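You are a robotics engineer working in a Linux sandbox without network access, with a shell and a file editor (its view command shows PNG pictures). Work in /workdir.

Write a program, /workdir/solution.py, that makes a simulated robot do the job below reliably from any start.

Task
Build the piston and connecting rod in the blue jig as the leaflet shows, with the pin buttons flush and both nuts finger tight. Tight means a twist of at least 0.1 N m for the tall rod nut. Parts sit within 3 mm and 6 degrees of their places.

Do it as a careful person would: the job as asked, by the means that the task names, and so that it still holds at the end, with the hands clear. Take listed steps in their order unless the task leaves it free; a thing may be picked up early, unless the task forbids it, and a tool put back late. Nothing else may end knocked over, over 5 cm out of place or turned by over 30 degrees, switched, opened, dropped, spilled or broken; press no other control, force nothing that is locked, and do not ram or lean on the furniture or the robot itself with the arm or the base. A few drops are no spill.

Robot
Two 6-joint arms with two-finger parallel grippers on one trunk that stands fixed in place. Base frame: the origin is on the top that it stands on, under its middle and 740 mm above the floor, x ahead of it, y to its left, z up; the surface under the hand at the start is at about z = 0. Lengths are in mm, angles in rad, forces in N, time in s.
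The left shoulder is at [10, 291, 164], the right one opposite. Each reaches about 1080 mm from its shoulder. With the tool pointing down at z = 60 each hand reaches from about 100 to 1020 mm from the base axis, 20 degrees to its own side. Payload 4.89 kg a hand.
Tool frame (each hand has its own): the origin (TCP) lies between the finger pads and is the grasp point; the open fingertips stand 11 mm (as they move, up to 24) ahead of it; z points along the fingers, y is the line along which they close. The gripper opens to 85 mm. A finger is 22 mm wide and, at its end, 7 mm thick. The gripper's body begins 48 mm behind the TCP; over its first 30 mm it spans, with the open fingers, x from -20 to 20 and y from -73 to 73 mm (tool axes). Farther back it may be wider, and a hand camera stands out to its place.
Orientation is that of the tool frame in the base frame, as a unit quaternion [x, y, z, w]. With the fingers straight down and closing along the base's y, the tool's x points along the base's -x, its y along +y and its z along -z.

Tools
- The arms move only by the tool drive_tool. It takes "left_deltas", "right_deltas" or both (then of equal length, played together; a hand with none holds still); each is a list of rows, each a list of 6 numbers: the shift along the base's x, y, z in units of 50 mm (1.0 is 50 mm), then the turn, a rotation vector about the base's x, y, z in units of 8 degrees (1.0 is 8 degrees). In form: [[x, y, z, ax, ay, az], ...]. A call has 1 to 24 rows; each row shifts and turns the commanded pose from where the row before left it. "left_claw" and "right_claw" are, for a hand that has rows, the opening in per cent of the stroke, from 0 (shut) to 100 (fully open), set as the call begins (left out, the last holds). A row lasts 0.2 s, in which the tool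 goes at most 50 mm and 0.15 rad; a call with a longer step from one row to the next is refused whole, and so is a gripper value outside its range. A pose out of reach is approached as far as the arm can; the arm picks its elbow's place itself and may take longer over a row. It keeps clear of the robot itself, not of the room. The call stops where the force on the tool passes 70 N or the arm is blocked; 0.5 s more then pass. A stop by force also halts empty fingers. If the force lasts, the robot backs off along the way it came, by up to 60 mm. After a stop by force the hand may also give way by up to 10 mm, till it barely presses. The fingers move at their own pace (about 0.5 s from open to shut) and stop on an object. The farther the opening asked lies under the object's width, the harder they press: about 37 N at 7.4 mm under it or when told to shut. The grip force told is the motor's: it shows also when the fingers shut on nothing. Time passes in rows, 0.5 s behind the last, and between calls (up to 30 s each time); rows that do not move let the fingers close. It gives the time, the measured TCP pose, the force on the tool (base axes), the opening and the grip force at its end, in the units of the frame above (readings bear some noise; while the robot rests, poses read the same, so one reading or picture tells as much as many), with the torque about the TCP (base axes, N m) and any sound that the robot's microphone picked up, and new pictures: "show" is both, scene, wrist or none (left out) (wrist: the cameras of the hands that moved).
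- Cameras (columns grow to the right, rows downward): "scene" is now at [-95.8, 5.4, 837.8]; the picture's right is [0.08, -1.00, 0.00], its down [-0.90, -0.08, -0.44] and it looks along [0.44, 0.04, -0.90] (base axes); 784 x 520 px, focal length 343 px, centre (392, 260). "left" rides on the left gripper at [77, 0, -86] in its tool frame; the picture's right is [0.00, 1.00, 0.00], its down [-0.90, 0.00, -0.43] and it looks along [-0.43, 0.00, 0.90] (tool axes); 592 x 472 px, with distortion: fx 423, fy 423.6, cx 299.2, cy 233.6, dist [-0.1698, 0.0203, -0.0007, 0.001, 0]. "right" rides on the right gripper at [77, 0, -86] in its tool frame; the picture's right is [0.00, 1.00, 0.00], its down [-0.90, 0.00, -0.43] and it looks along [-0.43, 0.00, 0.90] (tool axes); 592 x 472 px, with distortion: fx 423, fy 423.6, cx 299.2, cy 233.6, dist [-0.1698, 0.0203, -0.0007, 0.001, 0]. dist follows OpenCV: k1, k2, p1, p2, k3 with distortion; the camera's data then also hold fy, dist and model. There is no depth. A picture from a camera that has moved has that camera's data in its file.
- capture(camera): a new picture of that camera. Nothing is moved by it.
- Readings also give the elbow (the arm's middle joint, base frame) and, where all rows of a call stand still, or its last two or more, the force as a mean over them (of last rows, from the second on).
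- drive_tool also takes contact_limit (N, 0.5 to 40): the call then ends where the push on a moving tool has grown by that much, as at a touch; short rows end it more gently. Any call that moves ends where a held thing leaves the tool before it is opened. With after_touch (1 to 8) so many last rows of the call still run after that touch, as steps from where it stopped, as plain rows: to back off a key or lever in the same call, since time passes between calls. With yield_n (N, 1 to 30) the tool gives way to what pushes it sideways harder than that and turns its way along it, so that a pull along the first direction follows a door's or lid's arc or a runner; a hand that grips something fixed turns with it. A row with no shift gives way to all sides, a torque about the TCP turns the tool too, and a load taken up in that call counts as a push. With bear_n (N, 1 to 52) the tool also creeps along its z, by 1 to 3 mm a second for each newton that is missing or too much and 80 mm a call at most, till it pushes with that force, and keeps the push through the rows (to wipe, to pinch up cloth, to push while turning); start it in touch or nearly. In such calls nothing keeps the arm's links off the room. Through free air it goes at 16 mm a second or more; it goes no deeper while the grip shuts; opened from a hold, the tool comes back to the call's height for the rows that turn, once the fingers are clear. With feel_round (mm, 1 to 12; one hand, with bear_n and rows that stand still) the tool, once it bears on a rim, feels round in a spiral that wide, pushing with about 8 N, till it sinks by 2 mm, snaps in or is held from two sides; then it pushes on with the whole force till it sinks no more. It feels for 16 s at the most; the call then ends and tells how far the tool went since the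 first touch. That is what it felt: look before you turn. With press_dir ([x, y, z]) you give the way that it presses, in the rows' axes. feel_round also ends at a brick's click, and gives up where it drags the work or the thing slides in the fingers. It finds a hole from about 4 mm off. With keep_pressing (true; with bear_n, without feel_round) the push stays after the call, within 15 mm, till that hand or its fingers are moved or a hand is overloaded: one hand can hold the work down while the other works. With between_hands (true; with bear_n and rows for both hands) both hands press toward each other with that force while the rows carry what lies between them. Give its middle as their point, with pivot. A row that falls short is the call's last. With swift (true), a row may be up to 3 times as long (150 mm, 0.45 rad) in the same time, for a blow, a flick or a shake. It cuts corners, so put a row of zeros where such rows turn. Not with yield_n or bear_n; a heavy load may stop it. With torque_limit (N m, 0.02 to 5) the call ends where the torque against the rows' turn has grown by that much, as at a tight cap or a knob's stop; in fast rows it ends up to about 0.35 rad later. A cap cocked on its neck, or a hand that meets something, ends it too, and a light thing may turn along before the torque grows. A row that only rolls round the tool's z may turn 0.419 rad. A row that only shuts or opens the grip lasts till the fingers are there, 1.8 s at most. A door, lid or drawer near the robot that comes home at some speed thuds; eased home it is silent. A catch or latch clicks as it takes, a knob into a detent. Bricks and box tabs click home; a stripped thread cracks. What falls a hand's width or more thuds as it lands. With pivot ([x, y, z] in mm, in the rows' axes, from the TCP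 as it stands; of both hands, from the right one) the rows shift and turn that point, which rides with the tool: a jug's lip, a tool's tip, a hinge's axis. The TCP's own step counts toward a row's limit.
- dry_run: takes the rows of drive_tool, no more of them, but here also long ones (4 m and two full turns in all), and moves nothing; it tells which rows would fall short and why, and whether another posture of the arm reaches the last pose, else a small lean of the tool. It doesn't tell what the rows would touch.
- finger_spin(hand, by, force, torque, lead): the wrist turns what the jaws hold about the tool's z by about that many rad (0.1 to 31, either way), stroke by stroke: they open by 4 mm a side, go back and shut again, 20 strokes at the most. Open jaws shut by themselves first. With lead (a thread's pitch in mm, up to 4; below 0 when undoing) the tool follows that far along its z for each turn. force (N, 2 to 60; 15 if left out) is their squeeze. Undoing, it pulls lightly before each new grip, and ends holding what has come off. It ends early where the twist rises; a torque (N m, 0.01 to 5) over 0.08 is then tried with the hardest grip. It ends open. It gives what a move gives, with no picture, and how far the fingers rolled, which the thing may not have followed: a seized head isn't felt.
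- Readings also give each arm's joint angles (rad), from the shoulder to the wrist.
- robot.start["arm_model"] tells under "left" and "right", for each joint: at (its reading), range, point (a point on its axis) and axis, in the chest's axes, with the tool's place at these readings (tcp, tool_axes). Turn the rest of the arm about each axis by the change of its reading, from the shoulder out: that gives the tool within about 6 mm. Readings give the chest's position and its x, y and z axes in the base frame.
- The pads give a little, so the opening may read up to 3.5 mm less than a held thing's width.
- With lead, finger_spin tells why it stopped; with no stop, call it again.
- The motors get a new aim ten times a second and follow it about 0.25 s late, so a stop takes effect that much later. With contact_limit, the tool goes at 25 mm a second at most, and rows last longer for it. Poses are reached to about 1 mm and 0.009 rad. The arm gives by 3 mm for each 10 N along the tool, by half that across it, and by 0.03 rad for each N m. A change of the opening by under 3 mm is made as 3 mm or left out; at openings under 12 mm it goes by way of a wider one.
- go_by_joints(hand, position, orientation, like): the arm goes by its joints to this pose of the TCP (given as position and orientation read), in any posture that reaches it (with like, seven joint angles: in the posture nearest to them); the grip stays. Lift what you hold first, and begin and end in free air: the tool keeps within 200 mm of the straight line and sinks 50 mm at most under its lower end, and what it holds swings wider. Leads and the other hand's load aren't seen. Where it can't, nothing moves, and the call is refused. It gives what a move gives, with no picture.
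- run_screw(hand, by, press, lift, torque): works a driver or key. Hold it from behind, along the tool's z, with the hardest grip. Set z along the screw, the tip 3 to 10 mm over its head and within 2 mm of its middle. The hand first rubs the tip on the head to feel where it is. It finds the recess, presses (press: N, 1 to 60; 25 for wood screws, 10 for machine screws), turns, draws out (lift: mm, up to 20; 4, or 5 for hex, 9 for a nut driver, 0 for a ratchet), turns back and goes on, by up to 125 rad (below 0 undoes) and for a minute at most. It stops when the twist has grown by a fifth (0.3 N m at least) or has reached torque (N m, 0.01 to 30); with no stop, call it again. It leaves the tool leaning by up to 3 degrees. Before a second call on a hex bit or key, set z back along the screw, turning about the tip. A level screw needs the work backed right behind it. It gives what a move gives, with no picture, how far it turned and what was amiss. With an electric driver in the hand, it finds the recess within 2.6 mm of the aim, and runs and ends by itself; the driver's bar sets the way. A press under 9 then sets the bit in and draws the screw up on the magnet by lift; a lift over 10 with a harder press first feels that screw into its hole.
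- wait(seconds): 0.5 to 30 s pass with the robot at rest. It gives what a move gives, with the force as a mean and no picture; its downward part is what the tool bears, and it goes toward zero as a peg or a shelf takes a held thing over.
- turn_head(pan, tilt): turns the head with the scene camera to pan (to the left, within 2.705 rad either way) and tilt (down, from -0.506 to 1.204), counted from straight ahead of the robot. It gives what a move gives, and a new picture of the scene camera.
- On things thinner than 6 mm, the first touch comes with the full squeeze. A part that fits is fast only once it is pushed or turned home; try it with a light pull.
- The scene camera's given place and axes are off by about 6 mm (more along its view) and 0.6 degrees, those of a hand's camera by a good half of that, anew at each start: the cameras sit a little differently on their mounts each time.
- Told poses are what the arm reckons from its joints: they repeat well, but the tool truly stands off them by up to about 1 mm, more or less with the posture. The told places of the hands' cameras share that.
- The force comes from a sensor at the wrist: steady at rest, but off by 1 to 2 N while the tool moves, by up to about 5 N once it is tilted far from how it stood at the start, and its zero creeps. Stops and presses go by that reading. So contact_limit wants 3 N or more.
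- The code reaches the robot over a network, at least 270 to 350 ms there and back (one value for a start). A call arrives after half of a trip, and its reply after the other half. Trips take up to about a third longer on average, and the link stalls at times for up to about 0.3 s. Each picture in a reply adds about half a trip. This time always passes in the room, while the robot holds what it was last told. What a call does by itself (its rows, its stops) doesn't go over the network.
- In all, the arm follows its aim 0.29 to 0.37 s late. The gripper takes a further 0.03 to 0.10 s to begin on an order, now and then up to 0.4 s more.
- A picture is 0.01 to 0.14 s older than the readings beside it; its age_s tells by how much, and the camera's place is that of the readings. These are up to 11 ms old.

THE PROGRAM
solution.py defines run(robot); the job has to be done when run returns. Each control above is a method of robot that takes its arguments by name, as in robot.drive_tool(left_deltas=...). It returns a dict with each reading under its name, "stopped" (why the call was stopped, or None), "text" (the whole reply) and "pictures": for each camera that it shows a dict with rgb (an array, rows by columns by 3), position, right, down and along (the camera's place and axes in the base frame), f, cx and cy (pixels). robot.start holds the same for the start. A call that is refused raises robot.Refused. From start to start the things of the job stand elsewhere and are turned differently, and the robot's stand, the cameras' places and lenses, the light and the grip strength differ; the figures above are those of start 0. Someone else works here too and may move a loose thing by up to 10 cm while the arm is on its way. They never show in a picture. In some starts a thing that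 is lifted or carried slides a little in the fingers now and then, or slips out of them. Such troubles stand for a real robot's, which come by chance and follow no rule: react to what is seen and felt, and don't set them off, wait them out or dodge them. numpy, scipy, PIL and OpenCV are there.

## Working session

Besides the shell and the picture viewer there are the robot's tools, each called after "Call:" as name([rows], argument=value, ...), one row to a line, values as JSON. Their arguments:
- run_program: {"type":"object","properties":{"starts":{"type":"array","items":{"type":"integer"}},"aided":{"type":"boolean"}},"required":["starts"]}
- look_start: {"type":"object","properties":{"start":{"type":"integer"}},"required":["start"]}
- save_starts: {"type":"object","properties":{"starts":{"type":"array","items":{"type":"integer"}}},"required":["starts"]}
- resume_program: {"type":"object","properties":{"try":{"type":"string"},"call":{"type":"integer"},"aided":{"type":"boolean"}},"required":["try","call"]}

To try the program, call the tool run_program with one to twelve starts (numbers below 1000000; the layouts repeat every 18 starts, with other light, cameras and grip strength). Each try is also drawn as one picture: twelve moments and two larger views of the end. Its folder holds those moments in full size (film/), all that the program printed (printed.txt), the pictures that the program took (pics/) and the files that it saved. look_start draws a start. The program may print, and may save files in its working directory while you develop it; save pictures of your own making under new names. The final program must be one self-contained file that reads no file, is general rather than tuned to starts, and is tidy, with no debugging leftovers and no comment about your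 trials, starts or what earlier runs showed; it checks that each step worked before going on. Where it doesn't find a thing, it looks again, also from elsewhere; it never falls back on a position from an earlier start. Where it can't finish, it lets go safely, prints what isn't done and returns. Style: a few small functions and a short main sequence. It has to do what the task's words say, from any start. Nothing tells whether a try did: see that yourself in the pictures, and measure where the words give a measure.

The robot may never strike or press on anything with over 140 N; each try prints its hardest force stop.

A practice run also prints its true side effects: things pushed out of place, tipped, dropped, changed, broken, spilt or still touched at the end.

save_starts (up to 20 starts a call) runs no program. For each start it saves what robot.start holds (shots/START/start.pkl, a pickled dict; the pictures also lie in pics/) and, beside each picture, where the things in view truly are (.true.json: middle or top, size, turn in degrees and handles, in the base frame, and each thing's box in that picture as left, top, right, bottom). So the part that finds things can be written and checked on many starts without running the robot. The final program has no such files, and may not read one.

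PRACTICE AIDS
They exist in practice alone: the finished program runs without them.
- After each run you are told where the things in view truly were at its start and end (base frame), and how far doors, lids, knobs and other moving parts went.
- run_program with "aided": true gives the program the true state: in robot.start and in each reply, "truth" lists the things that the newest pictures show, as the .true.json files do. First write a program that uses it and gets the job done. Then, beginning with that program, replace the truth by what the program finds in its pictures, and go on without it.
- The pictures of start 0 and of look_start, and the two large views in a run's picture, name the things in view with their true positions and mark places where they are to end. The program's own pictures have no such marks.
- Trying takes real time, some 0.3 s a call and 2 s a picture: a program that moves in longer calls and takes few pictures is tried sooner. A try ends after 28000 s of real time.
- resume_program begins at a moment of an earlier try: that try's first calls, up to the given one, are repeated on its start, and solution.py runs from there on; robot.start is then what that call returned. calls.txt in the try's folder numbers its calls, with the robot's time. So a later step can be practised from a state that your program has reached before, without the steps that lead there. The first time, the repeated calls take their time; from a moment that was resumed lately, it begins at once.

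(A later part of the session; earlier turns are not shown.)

```bash
cd /workdir && wc -l src/*.py
```

```text
   174 src/10_geometry.py
   127 src/20_models.py
   178 src/25_robot.py
   163 src/30_vision.py
   246 src/35_search.py
   247 src/40_arms.py
   128 src/50_find.py
    61 src/55_seats.py
   179 src/60_plan.py
   489 src/70_job.py
    46 src/90_main.py
    94 src/dev.py
  2132 total
```

```bash
cd /workdir && cat src/10_geometry.py src/20_models.py src/25_robot.py
```

```text
"""Builds the piston and connecting rod in the blue jig, in the leaflet's order.

Lengths are in mm and angles in degrees; a pose is a 4 x 4 matrix. In the frames of the jig and of
the parts, x runs from tower to tower, y along the white line and z up.
"""
import heapq
from collections import namedtuple
from contextlib import suppress
from functools import cache, cached_property
from itertools import chain, islice, product

import cv2
import numpy as np
from numpy.linalg import inv, norm
from scipy.spatial import Delaunay, KDTree
from scipy.spatial.distance import cdist
from scipy.spatial.transform import Rotation


class Setback(Exception):
    """Something went wrong that another attempt may put right."""


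class Unfinished(Exception):
    """The job cannot go on."""


# ---------------------------------------------------------------- poses

def frame(position=(0, 0, 0), axes=np.eye(3)):
    pose = np.eye(4)
    pose[:3, :3], pose[:3, 3] = axes, position
    return pose


def shift(x=0, y=0, z=0):
    return frame((x, y, z))


def twist(v):
    """The pose for a shift v[:3] and a rotation vector v[3:]."""
    return frame(v[:3], cv2.Rodrigues(np.radians(np.asarray(v[3:], float)))[0])


def turn(axis, angle):
    return twist(np.eye(6)[3 + "xyz".index(axis)] * angle)


def step_between(a, b):
    """The shift and the rotation vector, along the base's axes, that lead from pose a to pose b."""
    return np.r_[b[:3, 3] - a[:3, 3], np.degrees(Rotation.from_matrix(b[:3, :3] @ a[:3, :3].T).as_rotvec())]


def stepped(pose, step):
    return frame(pose[:3, 3] + step[:3], twist(step)[:3, :3] @ pose[:3, :3])


def apart(a, b):
    """The distance and the angle between two poses."""
    step = step_between(a, b)
    return norm(step[:3]), norm(step[3:])


def line(a, b, pace=45):
    """The poses on the straight way from a to b, each a row of the drive tool from the last."""
    step = step_between(a, b)
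    count = int(max(1, np.ceil(norm(step[:3]) / pace), np.ceil(norm(step[3:]) / 8.2)))
    return [stepped(a, step * k / count) for k in range(1, count + 1)]


def raised(pose, height):
    return shift(z=max(height - pose[2, 3], 0)) @ pose


def apply(pose, points):
    return np.asarray(points, float) @ pose[:3, :3].T + pose[:3, 3]


def unit(v):
    return v / (norm(v, axis=-1, keepdims=True) + 1e-12)


def heading(v):
    return np.degrees(np.arctan2(v[1], v[0]))


def wrap(angle, period=360):
    return (angle + period / 2) % period - period / 2


# ---------------------------------------------------------------- shapes

class Shape:
    """A solid, as edges (two ends, the normals of the two faces) and as triangles that hide things."""

    def __init__(self, edges=(), sharp=(), triangles=()):
        self.edges = np.asarray(edges, float).reshape(-1, 4, 3)
        self.sharp = np.asarray(sharp, bool)
        self.triangles = np.asarray(triangles, float).reshape(-1, 3, 3)

    def __add__(self, other):
        return Shape(np.r_[self.edges, other.edges], np.r_[self.sharp, other.sharp],
                     np.r_[self.triangles, other.triangles])

    def at(self, pose):
        edges = self.edges @ pose[:3, :3].T
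        edges[:, :2] += pose[:3, 3]
        return Shape(edges, self.sharp, apply(pose, self.triangles))

    def twice(self):
        return self + self.at(turn("z", 180))

    def cloud(self, gap):
        """Points about `gap` apart all over the skin."""
        a, b, c = self.triangles.transpose(1, 0, 2)
        corners = np.repeat(self.triangles, 1 + (2 * norm(np.cross(b - a, c - a), axis=1) / gap ** 2).astype(int), 0)
        points = np.einsum("ij,ijk->ik", np.random.default_rng(0).dirichlet([0.6] * 3, len(corners)), corners)
        return points[np.unique(np.round(points / gap) @ (1e8, 1e4, 1), return_index=True)[1]]


def loft(rings, ends=True):
    """The skin over closed outlines that run anticlockwise as seen from the last of them."""
    a = np.asarray(rings, float)
    b = np.roll(a, -1, 1)
    side = unit(np.cross(b[1:] - a[:-1], a[1:] - b[:-1]))
    axis = unit(np.cross(a - a.mean(1, keepdims=True), b - a).sum((0, 1)))
    end = np.broadcast_to(axis, a[:1].shape)
    face = np.r_[-end, side, end]
    edges = np.r_[np.stack([a, b, face[:-1], face[1:]], 2).reshape(-1, 4, 3),
                  np.stack([a[:-1], a[1:], side, np.roll(side, 1, 1)], 2).reshape(-1, 4, 3)]
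    triangles = [np.stack([a[:-1], b[:-1], b[1:]], 2), np.stack([a[:-1], b[1:], a[1:]], 2)]
    for ring in (a[0], a[-1]) if ends else ():
        flat = (ring @ np.linalg.svd(axis[None])[2][1:].T).astype(np.float32)
        triangles += [ring[t] for t in Delaunay(flat, qhull_options="QJ").simplices
                      if cv2.pointPolygonTest(flat, flat[t].mean(0).tolist(), False) > 0]
    sharp = (edges[:, 2] * edges[:, 3]).sum(1) < np.cos(np.radians(35))
    return Shape(edges, sharp, np.concatenate([t.reshape(-1, 3, 3) for t in triangles]))


def box(x0, x1, y0, y1, z0, z1):
    return loft([[(x0, y0, z), (x1, y0, z), (x1, y1, z), (x0, y1, z)] for z in (z0, z1)])


def arc(radius, start, end, count):
    return [(radius * np.cos(a), radius * np.sin(a)) for a in np.radians(np.linspace(start, end, count))]


def lathe(profile, sides=24, ends=True):
    """A (radius, z) profile turned about z."""
    return loft([[(x, y, z) for x, y in arc(r, 0, 360, sides + 1)[:-1]] for r, z in profile], ends)


def slab(outline, y0, y1):
    """An anticlockwise (x, z) outline drawn out along y."""
    return loft([[(x, y, z) for x, z in outline] for y in (y1, y0)])


def bar(a, b, radius):
    """A round bar from a to b with its ends drawn out."""
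    along = np.linalg.svd((b - a)[None])[2][::-1].T
    length = (b - a) @ along[:, 2]
    ends = sorted([-0.7 * radius * np.sign(length), length + 0.7 * radius * np.sign(length)])
    return lathe([(radius, z) for z in ends], 8).at(frame(a, along))


def stroke(points, normals):
    """A line on a face: a painted mark or a hole's rim."""
    points = np.asarray(points, float)
    normals = np.broadcast_to(normals, points.shape)[:-1]
    return Shape(np.stack([points[:-1], points[1:], normals, normals], 1), np.ones(len(normals)))


def rim(radius, z, facing=1):
    return stroke([(x, y, z) for x, y in arc(radius, 0, 360, 21)], (0, 0, facing))


# ---------------------------------------------------------------- the things of the job

ALONG_Y = turn("x", -90)
PISTON_RADIUS, PIN_HALF, STUD_X, STUD_TOP, CAP_SEAT = 28.0, 21.2, 28.6, 33.2, 19.8
JIG_FLOOR, PIN_LEVEL, SPLIT_LEVEL = 36.0, 62.9, 151.0


def jig_shape():
    cheek = [(10.5, 131), (16.9, 131), (16.9, 142.8), (12.5, 142.8), (10.5, 138.2)]
    half = (slab([(35.6, 10), (50, 10), (50, 131), (31.1, 131), (31.1, 120.1), (35.6, 120.1)], -16.9, 16.9)
            + slab([(37.6, 131), (50, 131), (50, 142.8), (39.7, 142.8), (37.6, 138.2)], -10.5, 10.5)
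            + slab(cheek, 31.1, 50).at(turn("z", -90)) + slab(cheek, -50, -31.1).at(turn("z", 90)))
    for side in (-1, 1):
        half += lathe([(5.8, 10), (5.8, 13.8)], 6).at(shift(55.4, side * 51.3))
        half += stroke([(side * 1.2, 35.2, 10.05), (side * 1.2, 61, 10.05)], (0, 0, 1))
    return (half.twice() + box(-65.6, 65.6, -61.8, 61.8, 0, 10) + box(-35.1, 35.1, -35.1, 35.1, 10, JIG_FLOOR)
            + lathe([(33.9, JIG_FLOOR), (33.9, 41.9), (30, 41.9), (30, JIG_FLOOR)], 40, False))


def piston_shape():
    x, z = np.array(arc(8.2, 0, 360, 25)).T
    y = np.sqrt(PISTON_RADIUS ** 2 - x * x)
    boss = lathe([(7.5, 10.6), (12, 10.6), (12, 24.6)], 20, False).at(shift(z=26.9) @ ALONG_Y)
    bore = stroke(np.c_[x, y + 0.05, z + 26.9], unit(np.c_[x, y, 0 * x]))
    wall = lathe([(PISTON_RADIUS, 0), (PISTON_RADIUS, 48), (24.6, 48), (24.6, 8)], 40, False)
    return wall + (boss + bore).twice() + Shape(triangles=lathe([(27, 0), (27, 8)], 12).triangles)


def rod_shape():
    big_end = slab([(-37, 0), (-37, -19.8)] + arc(24.5, 234, 306, 7) + [(37, -19.8), (37, 0)]
                   + arc(19.2, 360, 180, 15), -10, 10)
    shank = slab([(-11.8, -22), (-7, -79), (7, -79), (11.8, -22)], -5.5, 5.5)
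    eye = lathe([(8, -9.2), (12.1, -9.2), (12.1, 9.2), (8, 9.2)], 20, False).at(shift(z=-88) @ ALONG_Y)
    stud = lathe([(3.85, 0), (3.85, STUD_TOP - 1.5), (2.75, STUD_TOP)], 14).at(shift(STUD_X))
    return big_end + shank + eye + stud.twice()


def pin_shape():
    profile = [(4.2, -PIN_HALF), (6.4, -PIN_HALF), (7.05, 1.4 - PIN_HALF)]
    return lathe(profile + [(r, -z) for r, z in profile[::-1]], 24, False).at(ALONG_Y) + Shape(
        triangles=lathe([(6, 2 - PIN_HALF), (6, PIN_HALF - 2)], 8).at(ALONG_Y).triangles)


def shell_shape():
    def band(inner, outer, y0, y1):
        return slab(arc(outer, 180, 360, 15) + arc(inner, 360, 180, 15), y0, y1)
    return band(16.9, 19, -11.1, 11.1) + band(16.9, 23.5, 11.1, 12.6).twice()


def cap_shape():
    half = [(36.7, 0), (36.7, CAP_SEAT)] + arc(24.8, 53, 69, 3) + [(8.9, 34.8)]
    holes = (rim(4.4, CAP_SEAT + 0.05) + rim(4.4, -0.05, -1)).at(shift(STUD_X)).twice()
    return slab(half + [(-x, z) for x, z in half[::-1]] + arc(19, 180, 0, 15), -9.8, 9.8) + holes


def nut_shape():
    hexagon = lathe([(7.55, 2), (7.55, 15.4)], 6)
    return lathe([(8.3, 0), (8.3, 1.5), (6.5, 2.3)], 20) + hexagon + rim(4.1, 15.45) + rim(4.1, -0.05, -1)


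def rack_shape():
    post = (box(27.3, 47.9, -19.7, 19.7, 9.8, 95) + box(38, 47.9, -19.7, 19.7, 95, 102)
            + box(27.3, 38, 11.7, 19.7, 95, 102) + box(27.3, 38, -19.7, -11.7, 95, 102))
    return box(-52, 52, -34, 34, 0, 9.8) + post.twice()


def vee_block(x, y, half, top, mouth, thick):
    outline = [(-half, 12), (half, 12), (half, top), (mouth, top), (0, top - mouth), (-mouth, top), (-half, top)]
    return slab(outline, -thick / 2, thick / 2).at(shift(x, y))


def button_post(x, y):
    return box(x - 9, x + 9, y - 6, y + 6, 12, 47)


SHAPES = {
    "jig": jig_shape(),
    "rack": rack_shape(),
    "pin board": box(-55, 55, -48, 48, 0, 12) + vee_block(28, 0, 17, 37.4, 9, 12) + button_post(-30, 12.2),
    "bearing board": (box(-85, 85, -95, 95, 0, 12) + vee_block(45, 55, 26.8, 39.3, 18.7, 14)
                      + vee_block(45, -5, 29, 38.7, 21, 14) + button_post(-55, 72.4)),
    "stand": lathe([(50, 0), (50, 48), (36, 50), (36, 92)]) + box(-130, 74, -27, 27, 92, 108),
    "leaflet": slab([(-96, 4), (80, 4), (60, 269), (56, 269)], -210, 210),
    "piston": piston_shape(),
    "rod": rod_shape(),
    "pin": pin_shape(),
    "button": lathe([(6, 0), (7, 1), (7, 5), (3.85, 5), (3.85, 16), (3, 17)], 20).at(ALONG_Y),
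    "shell": shell_shape(),
    "gauge": lathe([(16.7, -13), (16.7, 13)], 32).at(ALONG_Y),
    "cap": cap_shape(),
    "nut": nut_shape(),
}

# Where the holders keep their parts.
KEPT = {
    "rod": ("rack", shift(z=114.5)),
    "pin": ("pin board", shift(28, 0, 38.3)),
    "first button": ("pin board", shift(-30, -0.8, 37.4) @ turn("x", 4)),
    "second button": ("bearing board", shift(-55, 59.4, 37.4) @ turn("x", 4)),
    "lower shell": ("bearing board", shift(45, -5, 44.3)),
    "gauge": ("bearing board", shift(45, 55, 44.3)),
    "upper shell": ("bearing board", shift(45, -60, 12) @ turn("y", 180)),
}


def kind_of(name):
    return name if name in SHAPES else name.split()[-1]


def shape_of(name):
    return SHAPES[kind_of(name)]


@cache
def skin(kind, fine):
    """Balls (x, y, z, radius) that cover a thing: mere points if fine, else few and with some slack."""
    size = norm(np.ptp(SHAPES[kind].triangles, axis=(0, 1)))
    gap = max(1.2, size / 150) if fine else max(7, size / 25)
    points = SHAPES[kind].cloud(gap)
    return np.c_[points, np.full(len(points), 0 if fine else 0.6 * gap)]


def skin_at(name, pose, fine=False):
    balls = skin(kind_of(name), fine)
    return np.c_[apply(pose, balls[:, :3]), balls[:, 3]]


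# ---------------------------------------------------------------- the robot's shape

SIDES = {"left": 1, "right": -1}
ARM_BASE = np.array([60.0, 420.0, 164.0])
UPPER_ARM, FOREARM, SIDE_STEP, WRIST_LINK, HAND_LENGTH, WIDE_OPEN = 425, 392, 134, 100, 242, 85
DOWN = turn("y", 180)
CAMERA = frame((77, 0, -86), np.array([[0, 1, 0], [-0.9019, 0, -0.432], [-0.432, 0, 0.9019]]).T)
CAMERA_ENDS = [(-55, 0, -84), (101, 0, -84)]
MAST = (np.array([11.0, 0, 107]), np.array([-170.0, 0, 830]), 20)
HUGE = 1e8
TABLE = np.array([[0, 0, -HUGE, HUGE]])


def tip_reach(opening):
    """How far the fingertips stand ahead of the TCP."""
    return np.sqrt(57.5 ** 2 - (opening / 2 - 5.5) ** 2) - 33


def hand_boxes(opening):
    """Half of the hand, as x, y and z ranges in the tool's frame: pad, its back, knuckle, palm, links, camera."""
    y, tip = opening / 2, tip_reach(opening)
    return np.array([(-11, 11, y, y + 7.5, tip - 37.5, tip), (-7.5, 7.5, y + 7.5, y + 13.5, tip - 45, tip - 6),
                     (-19, 19, y + 2, y + 33, tip - 60, tip - 40), (-20, 20, 0, 41, -80, -48),
                     (-15, 15, 41, max(62, y + 31), -78, -48), (-55, 101, 0, 16, -120, -84)])


def finger_shape(opening):
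    """What the hand's own camera sees of it."""
    y, tip = opening / 2, tip_reach(opening)
    link = loft([[(x, b + d, z) for x, d in ((-20, 0), (20, 0), (20, 24), (-20, 24))]
                 for b, z in ((3, -80), (y + 1, tip - 40))])
    return (box(*hand_boxes(opening)[0]) + box(-8, 8, y + 7.5, y + 14.5, tip - 40, tip - 5)
            + box(-19, 19, y + 2, y + 35, tip - 60, tip - 36) + link).twice()


def mirrored(pose, side):
    mirror = np.diag([1, SIDES[side], 1, 1])
    return mirror @ pose @ mirror


def posture_of(side, pose):
    """The arm's swing, the wrist's reach and height from the shoulder, and the hand's pitch, lean and roll."""
    pose = mirrored(pose, side)
    x, z = pose[:3, 0], pose[:3, 2]
    wrist = pose[:3, 3] - HAND_LENGTH * z - ARM_BASE
    swing = np.arctan2(wrist[1], wrist[0]) + np.arcsin(min(SIDE_STEP / norm(wrist[:2]), 1))
    ahead, outward = np.array([[np.cos(swing), np.sin(swing), 0], [-np.sin(swing), np.cos(swing), 0]])
    link = unit(np.cross(z, outward))
    wrist -= WRIST_LINK * link
    hand = np.arctan2(-link[2], link @ ahead), np.arcsin(z @ outward), np.arctan2(np.cross(link, x) @ z, -link @ x)
    return np.r_[np.degrees(swing), wrist @ ahead, wrist[2], np.degrees(hand)]


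def pose_of(side, posture):
    swing, reach, height, pitch, lean, roll = posture
    wrist = frame(ARM_BASE) @ turn("z", swing) @ shift(reach, -SIDE_STEP, height) @ turn("y", pitch)
    hand = shift(WRIST_LINK) @ turn("x", lean) @ turn("z", roll) @ DOWN @ shift(z=HAND_LENGTH)
    return mirrored(wrist @ hand, side)


def within_range(posture):
    _, reach, height, _, _, roll = posture
    return abs(roll) < 171 and reach > 0 and 157 < np.hypot(reach, height) < 795


def links(side, pose):
    """The arm as bars (two ends, radius): base, shoulder, upper arm, elbow, forearm, wrist, hand."""
    swing, reach, height = posture_of(side, pose)[:3]
    span = np.hypot(reach, height)
    rise = np.arctan2(height, reach) + np.arccos(
        np.clip((UPPER_ARM ** 2 + span ** 2 - FOREARM ** 2) / (2 * UPPER_ARM * span), -1, 1))
    x, z = UPPER_ARM * np.cos(rise), UPPER_ARM * np.sin(rise)
    joints = [(0, 0, -164), (0, 0, 0), (0, -138, 0), (x, -138, z), (x, -7, z), (reach, -7, height),
              (reach, -SIDE_STEP, height)]
    joints = np.r_[apply(frame(ARM_BASE) @ turn("z", swing), joints) * (1, SIDES[side], 1),
                   apply(pose, [(0, 0, -HAND_LENGTH), (0, 0, -115)])]
    hand = apply(pose, [(0, -48, -52), (0, 48, -52), (-30, 0, -100), (82, 0, -100), (0, 0, -52), (0, 0, 5)])
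    return list(zip(joints, joints[1:], (75, 64, 55, 60, 45, 42, 42, 40))) + list(zip(hand[::2], hand[1::2], [24] * 3))


def balls_along(bars):
    return np.concatenate([np.linspace(np.r_[a, radius], np.r_[b, radius], 2 + int(norm(b - a) / radius))
                           for a, b, radius in bars])


def box_gaps(boxes, pose, balls):
    """The least distance from each box of a hand at `pose`, or from its mirror image, to the balls."""
    points = (balls[:, :3] - pose[:3, 3]) @ pose[:3, :3]
    points[:, 1] = abs(points[:, 1])
    out = np.maximum(boxes[:, None, 0::2] - points, points - boxes[:, None, 1::2])
    return (norm(np.maximum(out, 0), axis=2) + np.minimum(out.max(2), 0) - balls[:, 3]).min(1, initial=99)


def ball_gap(some, others):
    return (cdist(some[:, :3], others[:, :3]) - some[:, 3:] - others[:, 3]).min(initial=99)


def swing_limits(side, pose, things):
    """How far an arm can swing before its shoulder's housing meets something tall, or might."""
    swing = posture_of(side, pose)[0]
    if "rack" not in things:
        return -165, max(swing, -5) + 1
    balls = np.concatenate([skin_at(*thing) for thing in things.items()])
    tall = balls[balls[:, 2] > 105, :2] * (1, SIDES[side]) - ARM_BASE[:2]
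    met = heading(tall[norm(tall, axis=1) < 222].T) + 90
    return min(met[met < swing].max(initial=-185) + 20, swing - 1), max(met[met >= swing].min(initial=185) - 20, swing + 1)


class Room:
    """What one arm has to keep clear of: the things, the wall behind the leaflet, the mast and the other arm."""

    def __init__(self, side, things, swings, other_links):
        self.side, self.things, self.swings, self.known = side, {"stand": np.eye(4), **things}, swings, {}
        leaflet = things["leaflet"][0, 3]
        wall = (leaflet + np.sign(leaflet) * (120 + HUGE), 0, 0, HUGE)
        self.bounds = np.r_[[wall], balls_along([MAST] + other_links)]
        self.rough = np.concatenate([TABLE] + [skin_at(*thing) for thing in self.things.items()])

    @cached_property
    def fine(self):
        points = [skin_at(*thing, True)[:, :3] for thing in self.things.items()]
        return KDTree(np.concatenate([np.zeros((0, 3))] + points), balanced_tree=False)

    def clearance(self, pose, opening, load=None):
        """How near the hand and its load come to the things; -99 where the arm cannot stand so."""
        posture = posture_of(self.side, pose)
        if not (within_range(posture) and self.swings[0] < posture[0] < self.swings[1]):
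            return -99
        boxes = hand_boxes(opening) if load is None else np.r_[hand_boxes(opening), [load]]
        bars = links(self.side, pose)
        arm = balls_along(bars[2:8])[3:]
        if min(*box_gaps(boxes, pose, np.r_[self.bounds, balls_along(bars[:3])]), ball_gap(arm, self.bounds)) < 12:
            return -99
        near = self.rough[norm(self.rough[:, :3] - pose[:3, 3], axis=1) - self.rough[:, 3] < 220]
        gaps = np.r_[box_gaps(boxes, pose, near), ball_gap(arm, self.rough[::3]) + 3]
        for index in np.flatnonzero(gaps[:-1] < 4) if gaps.min() > -9 else ():
            gaps[index] = min(self.fine_gap(boxes[index], pose), 8)
        return gaps.min()

    def fine_gap(self, box, pose):
        middles = apply(pose, box.reshape(3, 2).mean(1) * [(1, 1, 1), (1, -1, 1)])
        near = self.fine.query_ball_point(middles, norm(box[1::2] - box[::2]) / 2 + 6)
        points = self.fine.data[np.concatenate(near).astype(int)]
        return box_gaps(box[None], pose, np.r_[TABLE, np.c_[points, np.zeros(len(points))]])[0]

    def crowding(self, poses, opening, least=0.3):
        """The cost of a tight fit at these poses: infinite where less than `least` is left."""
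        cost = 0
        for pose in poses:
            key = np.round(pose * 50).astype(int).tobytes(), opening
                self.known[key] = self.clearance(pose, opening)
            if self.known[key] < least:
                return np.inf
            cost = max(cost, 60 / (1 + self.known[key]) if self.known[key] > 0 else 60 - 60 * self.known[key])
        return cost

    def route(self, start, goal, opening, load):
        """The lowest clear way up, across and down to the goal, or None."""
        roll = posture_of(self.side, start)[5]
        start = start @ turn("z", SIDES[self.side] * (roll - np.clip(roll, -170, 170)))
        for height in np.arange(max(min(start[2, 3], goal[2, 3]), 110), 600, 30):
            top = raised(goal, height)
            way = [raised(start, height)] + across_to(self.side, raised(start, height), top)
            if all(self.clearance(pose, opening, load) > 22 for pose in way[len(way) // 2::-1] + way[len(way) // 2:]):
                clear = all(self.clearance(pose, opening) > 0 for pose in line(top, goal, 30))
                return way + [top, goal] if clear else None
        return None


def across_to(side, start, goal):
    """The poses on the way from posture to posture, which leads round the base and unwinds the wrist."""
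    a, b = posture_of(side, start), posture_of(side, goal)
    poses = [pose_of(side, posture) for posture in np.linspace(a, b, 9)]
    count = max(max(apart(p, q) / np.array([44, 8])) for p, q in zip(poses, poses[1:]))
    return [pose_of(side, posture) for posture in np.linspace(a, b, 2 + int(8 * count))[1:]]
```

```bash
cd /workdir && cat src/60_plan.py
```

```text
# ---------------------------------------------------------------- choosing grasps

# A grasp is the tool's pose in a part's frame, with the part's width there and the opening to come with.
Grasp = namedtuple("Grasp", "pose width opening cost")

HOVER, SPARE, MOST_TILT, SEATING_TILT = 40, 8, 56, 33


def pinch(point, yaw, width, depths, offsets=(0,), cost=0, lean=0, first=0):
    """Yields the grasps all round a closing line, which runs along y unless it is turned by `yaw` or `lean`.

    The tips go past the point by one of the depths (the deeper, the more sliding the grasp outlasts),
    and the pads are set off to the side by one of the offsets."""
    line = frame(point) @ turn("z", yaw) @ turn("x", lean) @ DOWN
    for swing, depth, offset, flip in product(np.arange(first, 360, 15), depths, offsets, HALF_TURNS):
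        pose = line @ turn("y", swing) @ shift(offset, 0, depth - tip_reach(width)) @ flip
        for spare, extra in ((14, 0), (7, 10)):
            yield Grasp(pose, width, min(width + spare, WIDE_OPEN), cost + extra + abs(offset) + 3 * (depths[0] - depth))


PINCHES = {
    "piston": [((0, 0, z), yaw, 56, (16, 8), (0,), abs(yaw) / 2) for z in (38, 12) for yaw in (0, -20, 20, -55, 55, 90)],
    "rod": [((0, 0, 12), 90, 64.8, (9,)), ((0, 0, -10), 90, 74, (3,), (0, -8, 8), 90),
            *(((0, 0, z), 90, 28.5 + z / 6, (3,), (0, -5, 5), 40, 0, 7.5) for z in (-44, -52))],
    "pin": [((0, -14.5, 0), 90, 14, (9,), (-7, 7)), ((0, -13, 0), 90, 14, (4,), (-7, 7), 20)],
    "button": [((0, 1.4, 0), 90, 14, (5,), (-8.5, 8.5), 0, 0, 7.5),
               ((0, 2, 0), 90, 14, (2.5,), (-8.5, 8.5), 20, 0, 7.5), ((0, 13.5, 0), 90, 7.7, (2,), (-7, 0, 7), 60),
               ((0, 8.5, 0), 0, 18, (3,), (-6, 0, 6), 70, -8)],
    "shell": [((x, 0, z), 0, 25.2, (9, 2.2), (0, -7, 7), abs(x)) for x, z in arc(20, 210, 330, 5)]
    + [((0, 0, -3), 90, 46.6, (8, 3), (0, -6, 6), 60)],
    "gauge": [((0, 0, 0), 0, 26, (5,)), ((0, -6, 0), 90, 33.4, (4,), (0, -7, 7), 30)],
    "cap": [((0, 0, 10), 90, 73.4, (7, 3), (0, -8, 8)), ((0, 0, 14), 90, 73.4, (3,), (-4, 4), 20),
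            ((0, 0, 29), 0, 20, (4,), (0,), 10), ((0, 0, 31), 0, 20, (4,), (0, -7, 7), 18),
            ((0, 0, 25.1), 0, 19.3, (6,), (0,), 20, 90)],
    "nut": [((0, 0, 11.5), 0, 13, (7.5, 4), (0, -7, 7)), ((0, 0, 10), 90, 15, (3,), (0, -4, 4, -7, 7), 50),
            ((0, 0, 10), 90, 15, (0,), (0, -7, 7), 140),
            *(((0, 0, 11.5), yaw, 14.4, (4, 1), (-7, 7), 80) for yaw in (-15, 15)),
            *(((0, 0, 10), yaw, 14, (0,), (-3, 3), 190, lean) for yaw in (-12, 12) for lean in (-2, 2))],
}


@cache
def grasps_of(kind):
    grasps = (grasp._replace(pose=same @ grasp.pose)
              for way in PINCHES[kind] for grasp in pinch(*way) for same in SYMMETRIES[kind])
    return list({(np.round(grasp.pose * 20).astype(int).tobytes(), grasp.opening): grasp for grasp in grasps}.values())


def variants(name, goals):
    """The goals in all turns in which the part looks the same."""
    return [goal._replace(pose=goal.pose @ same) for goal in goals for same in SYMMETRIES[kind_of(name)]]


def tilts(parts, grasps, most):
    """The tool's tilt for each pose of a part and each grasp; infinite if too much, or if a tip meets the table."""
    x, y, z, height = np.einsum("mi,nij->jmn", np.array(parts)[:, 2], [grasp.pose for grasp in grasps])
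    width = np.array([grasp.width for grasp in grasps])
    lowest = height + z * tip_reach(width) - 11 * abs(x) - (width / 2 + 7.5) * abs(y)
    angles = np.degrees(np.arccos(np.clip(-z, -1, 1)))
    return np.where((angles < most) & (lowest > -1), angles, np.inf)


def goal_costs(name, part, goals, grasps, slack=0):
    """For each goal and each grasp, the cost of taking a part there, leaving aside what is in the way."""
    most = [[slack + (SEATING_TILT if goal.guides and name != "rod" else MOST_TILT)] for goal in goals]
    return (tilts([goal.pose for goal in goals], grasps, most)
            + [[goal.cost + 0.05 * apart(part, goal.pose)[1]] for goal in goals])


def taking_cost(room, cleared, tool, grasp, least):
    """The cost of a tight fit on the way down to a part, and with the jaws shut on it."""
    hover = tool @ shift(z=-HOVER)
    cost = room.crowding([tool, tool @ shift(z=-15), hover, shift(z=60) @ hover], grasp.opening, least)
    return cost + cleared.crowding([tool], grasp.width, least) if cost < np.inf else cost


def putting_cost(room, goal, grip, width, least=0.3):
    """The cost of a tight fit at a goal, and of a camera that looks against the way in."""
    tool = goal.pose @ grip
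    if max((goal.pose[:3, 3] - apply(tool, CAMERA_ENDS)) @ unit(goal.way)) > goal.overhang:
        return np.inf
    way_in = [frame(share * goal.way) @ tool for share in (0, 1, 0.5, 0.2)]
    way_out = [tool, tool @ shift(z=-HOVER), shift(z=60) @ tool @ shift(z=-HOVER)]
    cost = room.crowding(way_in, width, least) + 30 * max(-tool[:2, 0] @ unit(goal.way)[:2], 0)
    return cost + room.crowding(way_out, min(width + SPARE, WIDE_OPEN), least) if cost < np.inf else cost


def best_goals(room, goals, costs, grasp, least=0.3):
    """Yields the goals that a grasp serves, each with its whole cost, the best first."""
    options = [(costs[index], goals[index]) for index in np.argsort(costs)[:40]]
    return cheapest(options, lambda goal: putting_cost(room, goal, grasp.pose, grasp.width, least))


def plans(cell, name, goals, arms, least=0.3):
    """Yields arm, grasp and goal by which a part can be taken to a goal: the best first, and no two alike."""
    def surcharge(arm, grasp, costs):
        cost = taking_cost(*rooms[arm], part @ grasp.pose, grasp, least)
        if cost < np.inf:
            cost += next(best_goals(rooms[arm][1], goals, costs, grasp), [np.inf])[0] - costs.min()
        return cost

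    part, goals, grasps = cell.things[name], variants(name, goals), grasps_of(kind_of(name))
    taking = [(tilt + grasp.cost, grasp) for tilt, grasp in zip(tilts([part], grasps, MOST_TILT)[0], grasps) if tilt < np.inf]
    putting = goal_costs(name, part, goals, [grasp for _, grasp in taking]).T if taking else []
    options = ((cost + costs.min() + effort(arm, part[:3, 3]), arm, grasp, costs)
               for (cost, grasp), costs in zip(taking, putting) for arm in arms)
    rooms, offered = {arm: (cell.room(arm), cell.room(arm, without=[name])) for arm in arms}, set()
    for _, arm, grasp, costs in cheapest(options, surcharge):
        for _, goal in islice(best_goals(rooms[arm][1], goals, costs, grasp), 2):
            likeness = arm, np.round(np.array([part, goal.pose]) @ grasp.pose * (3, 3, 3, 0.02)).astype(int).tobytes()
            if likeness not in offered:
                offered.add(likeness)
                yield arm, grasp, goal


def placings(cell, arm, goals):
    """Yields the goals that the held part can be taken to, the best first; none if it has swung round in the jaws."""
    goals, grasp = variants(arm.holds, goals), Grasp(arm.grip, arm.width, arm.width, 0)
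    costs = goal_costs(arm.holds, arm.pose @ inv(arm.grip), goals, [grasp], slack=4)[:, 0]
    return (goal for _, goal in best_goals(cell.room(arm), goals, costs, grasp, -1) if abs(arm.width - arm.span) < 12)


# ---------------------------------------------------------------- taking anew

# By how much about x a part may be off one of its rests when it is let go, and yet rock into that rest.
ROCKS = {"button": (0, 36), "nut": (0, -22, 22), "cap": (0, -15, 15)}
REGRASP = 150


def free_spots(cell, name):
    """Yields free places on the table, each with a cost. That holds some chance, so that attempts differ."""
    taken = np.concatenate([skin_at(*thing) for thing in cell.things.items()])[:, :2]
    spots = np.mgrid[150:411:20, -330:331:20].reshape(2, -1).T
    free = cdist(spots, taken).min(1) - norm(np.ptp(shape_of(name).triangles, axis=(0, 1))) / 2
    costs = 2000 / np.clip(free, 0.1, 70) + 0.1 * norm(spots - (330, 0), axis=1) + cell.chance.uniform(0, 15, len(spots))
    while costs.min() < 250:
        spot = spots[costs.argmin()]
        yield shift(*spot), costs.min()
        costs[norm(spots - spot, axis=1) < 90] = np.inf


def seating_costs(cell, name, arm):
    """For each grasp, the cost of seating a part that this arm holds by it."""
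    grasps, goals, room = grasps_of(kind_of(name)), variants(name, [goal_of(cell, name)]), cell.room(arm, without=[name])
    costs = goal_costs(name, goals[0].pose, goals, grasps).T + (0 if arm in seating_arms(cell, name) else np.inf)
    return np.array([next(best_goals(room, goals, *pair), [np.inf])[0] for pair in zip(costs, grasps)])


def prospects(cell, name, releases, rests):
    """For each rest, the best ways on from there to the seat, by way of more rests if need be: cost, arm, grasp."""
    grasps, again = grasps_of(kind_of(name)), np.inf
    taking = tilts(rests, grasps, MOST_TILT) + [grasp.cost for grasp in grasps]
    putting = np.min([tilts(np.array(releases) @ same, grasps, MOST_TILT) for same in SYMMETRIES[kind_of(name)]], 0)
    seating = np.array([seating_costs(cell, name, arm) for arm in cell.arms])
    for _ in range(2):
        again = (putting + REGRASP + (taking + np.minimum(seating.min(0), again)).min(1, keepdims=True)).min(0)
    return [sorted(((costs[index], arm, grasps[index]) for arm, costs in zip(cell.arms, row + np.minimum(seating, again))
                    for index in np.argsort(costs)[:6]), key=lambda way: way[0]) for row in taking]


def spare_goals(cell, name):
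    """Places to set a part down at in order to take it anew, each with the cost of going on from there."""
    def onward(rest, ways):
        return min(5 * REGRASP, next((cost for cost, arm, grasp in ways if rooms[arm].crowding(
            [rest @ grasp.pose, shift(z=60) @ rest @ grasp.pose @ shift(z=-HOVER)], grasp.opening) < np.inf), np.inf))

    kind, rooms = kind_of(name), {arm: cell.room(arm, without=[name]) for arm in cell.arms}
    releases, rests = zip(*([resting(SHAPES[kind], turn("x", angle) @ attitude) for angle in (rock, 0)]
                            for attitude, _ in RESTS[kind] for rock in ROCKS.get(kind, (0,))))
    goals, ways = [], list(zip(releases, rests, prospects(cell, name, releases, rests)))
    for (spot, cost), yaw in product(islice(free_spots(cell, name), 6), range(0, 360, 30)):
        place = spot @ turn("z", yaw)
        goals += [Goal(place @ release, 25 * UP, [], cost + onward(place @ rest, onwards) + apart(release, rest)[1] / 2)
                  for release, rest, onwards in ways]
    if name == "rod" and "rack" in cell.things:
        goals.append(Goal(cell.things["rack"] @ KEPT[name][1], 115 * UP, ["rack"], 60))
    return goals
```

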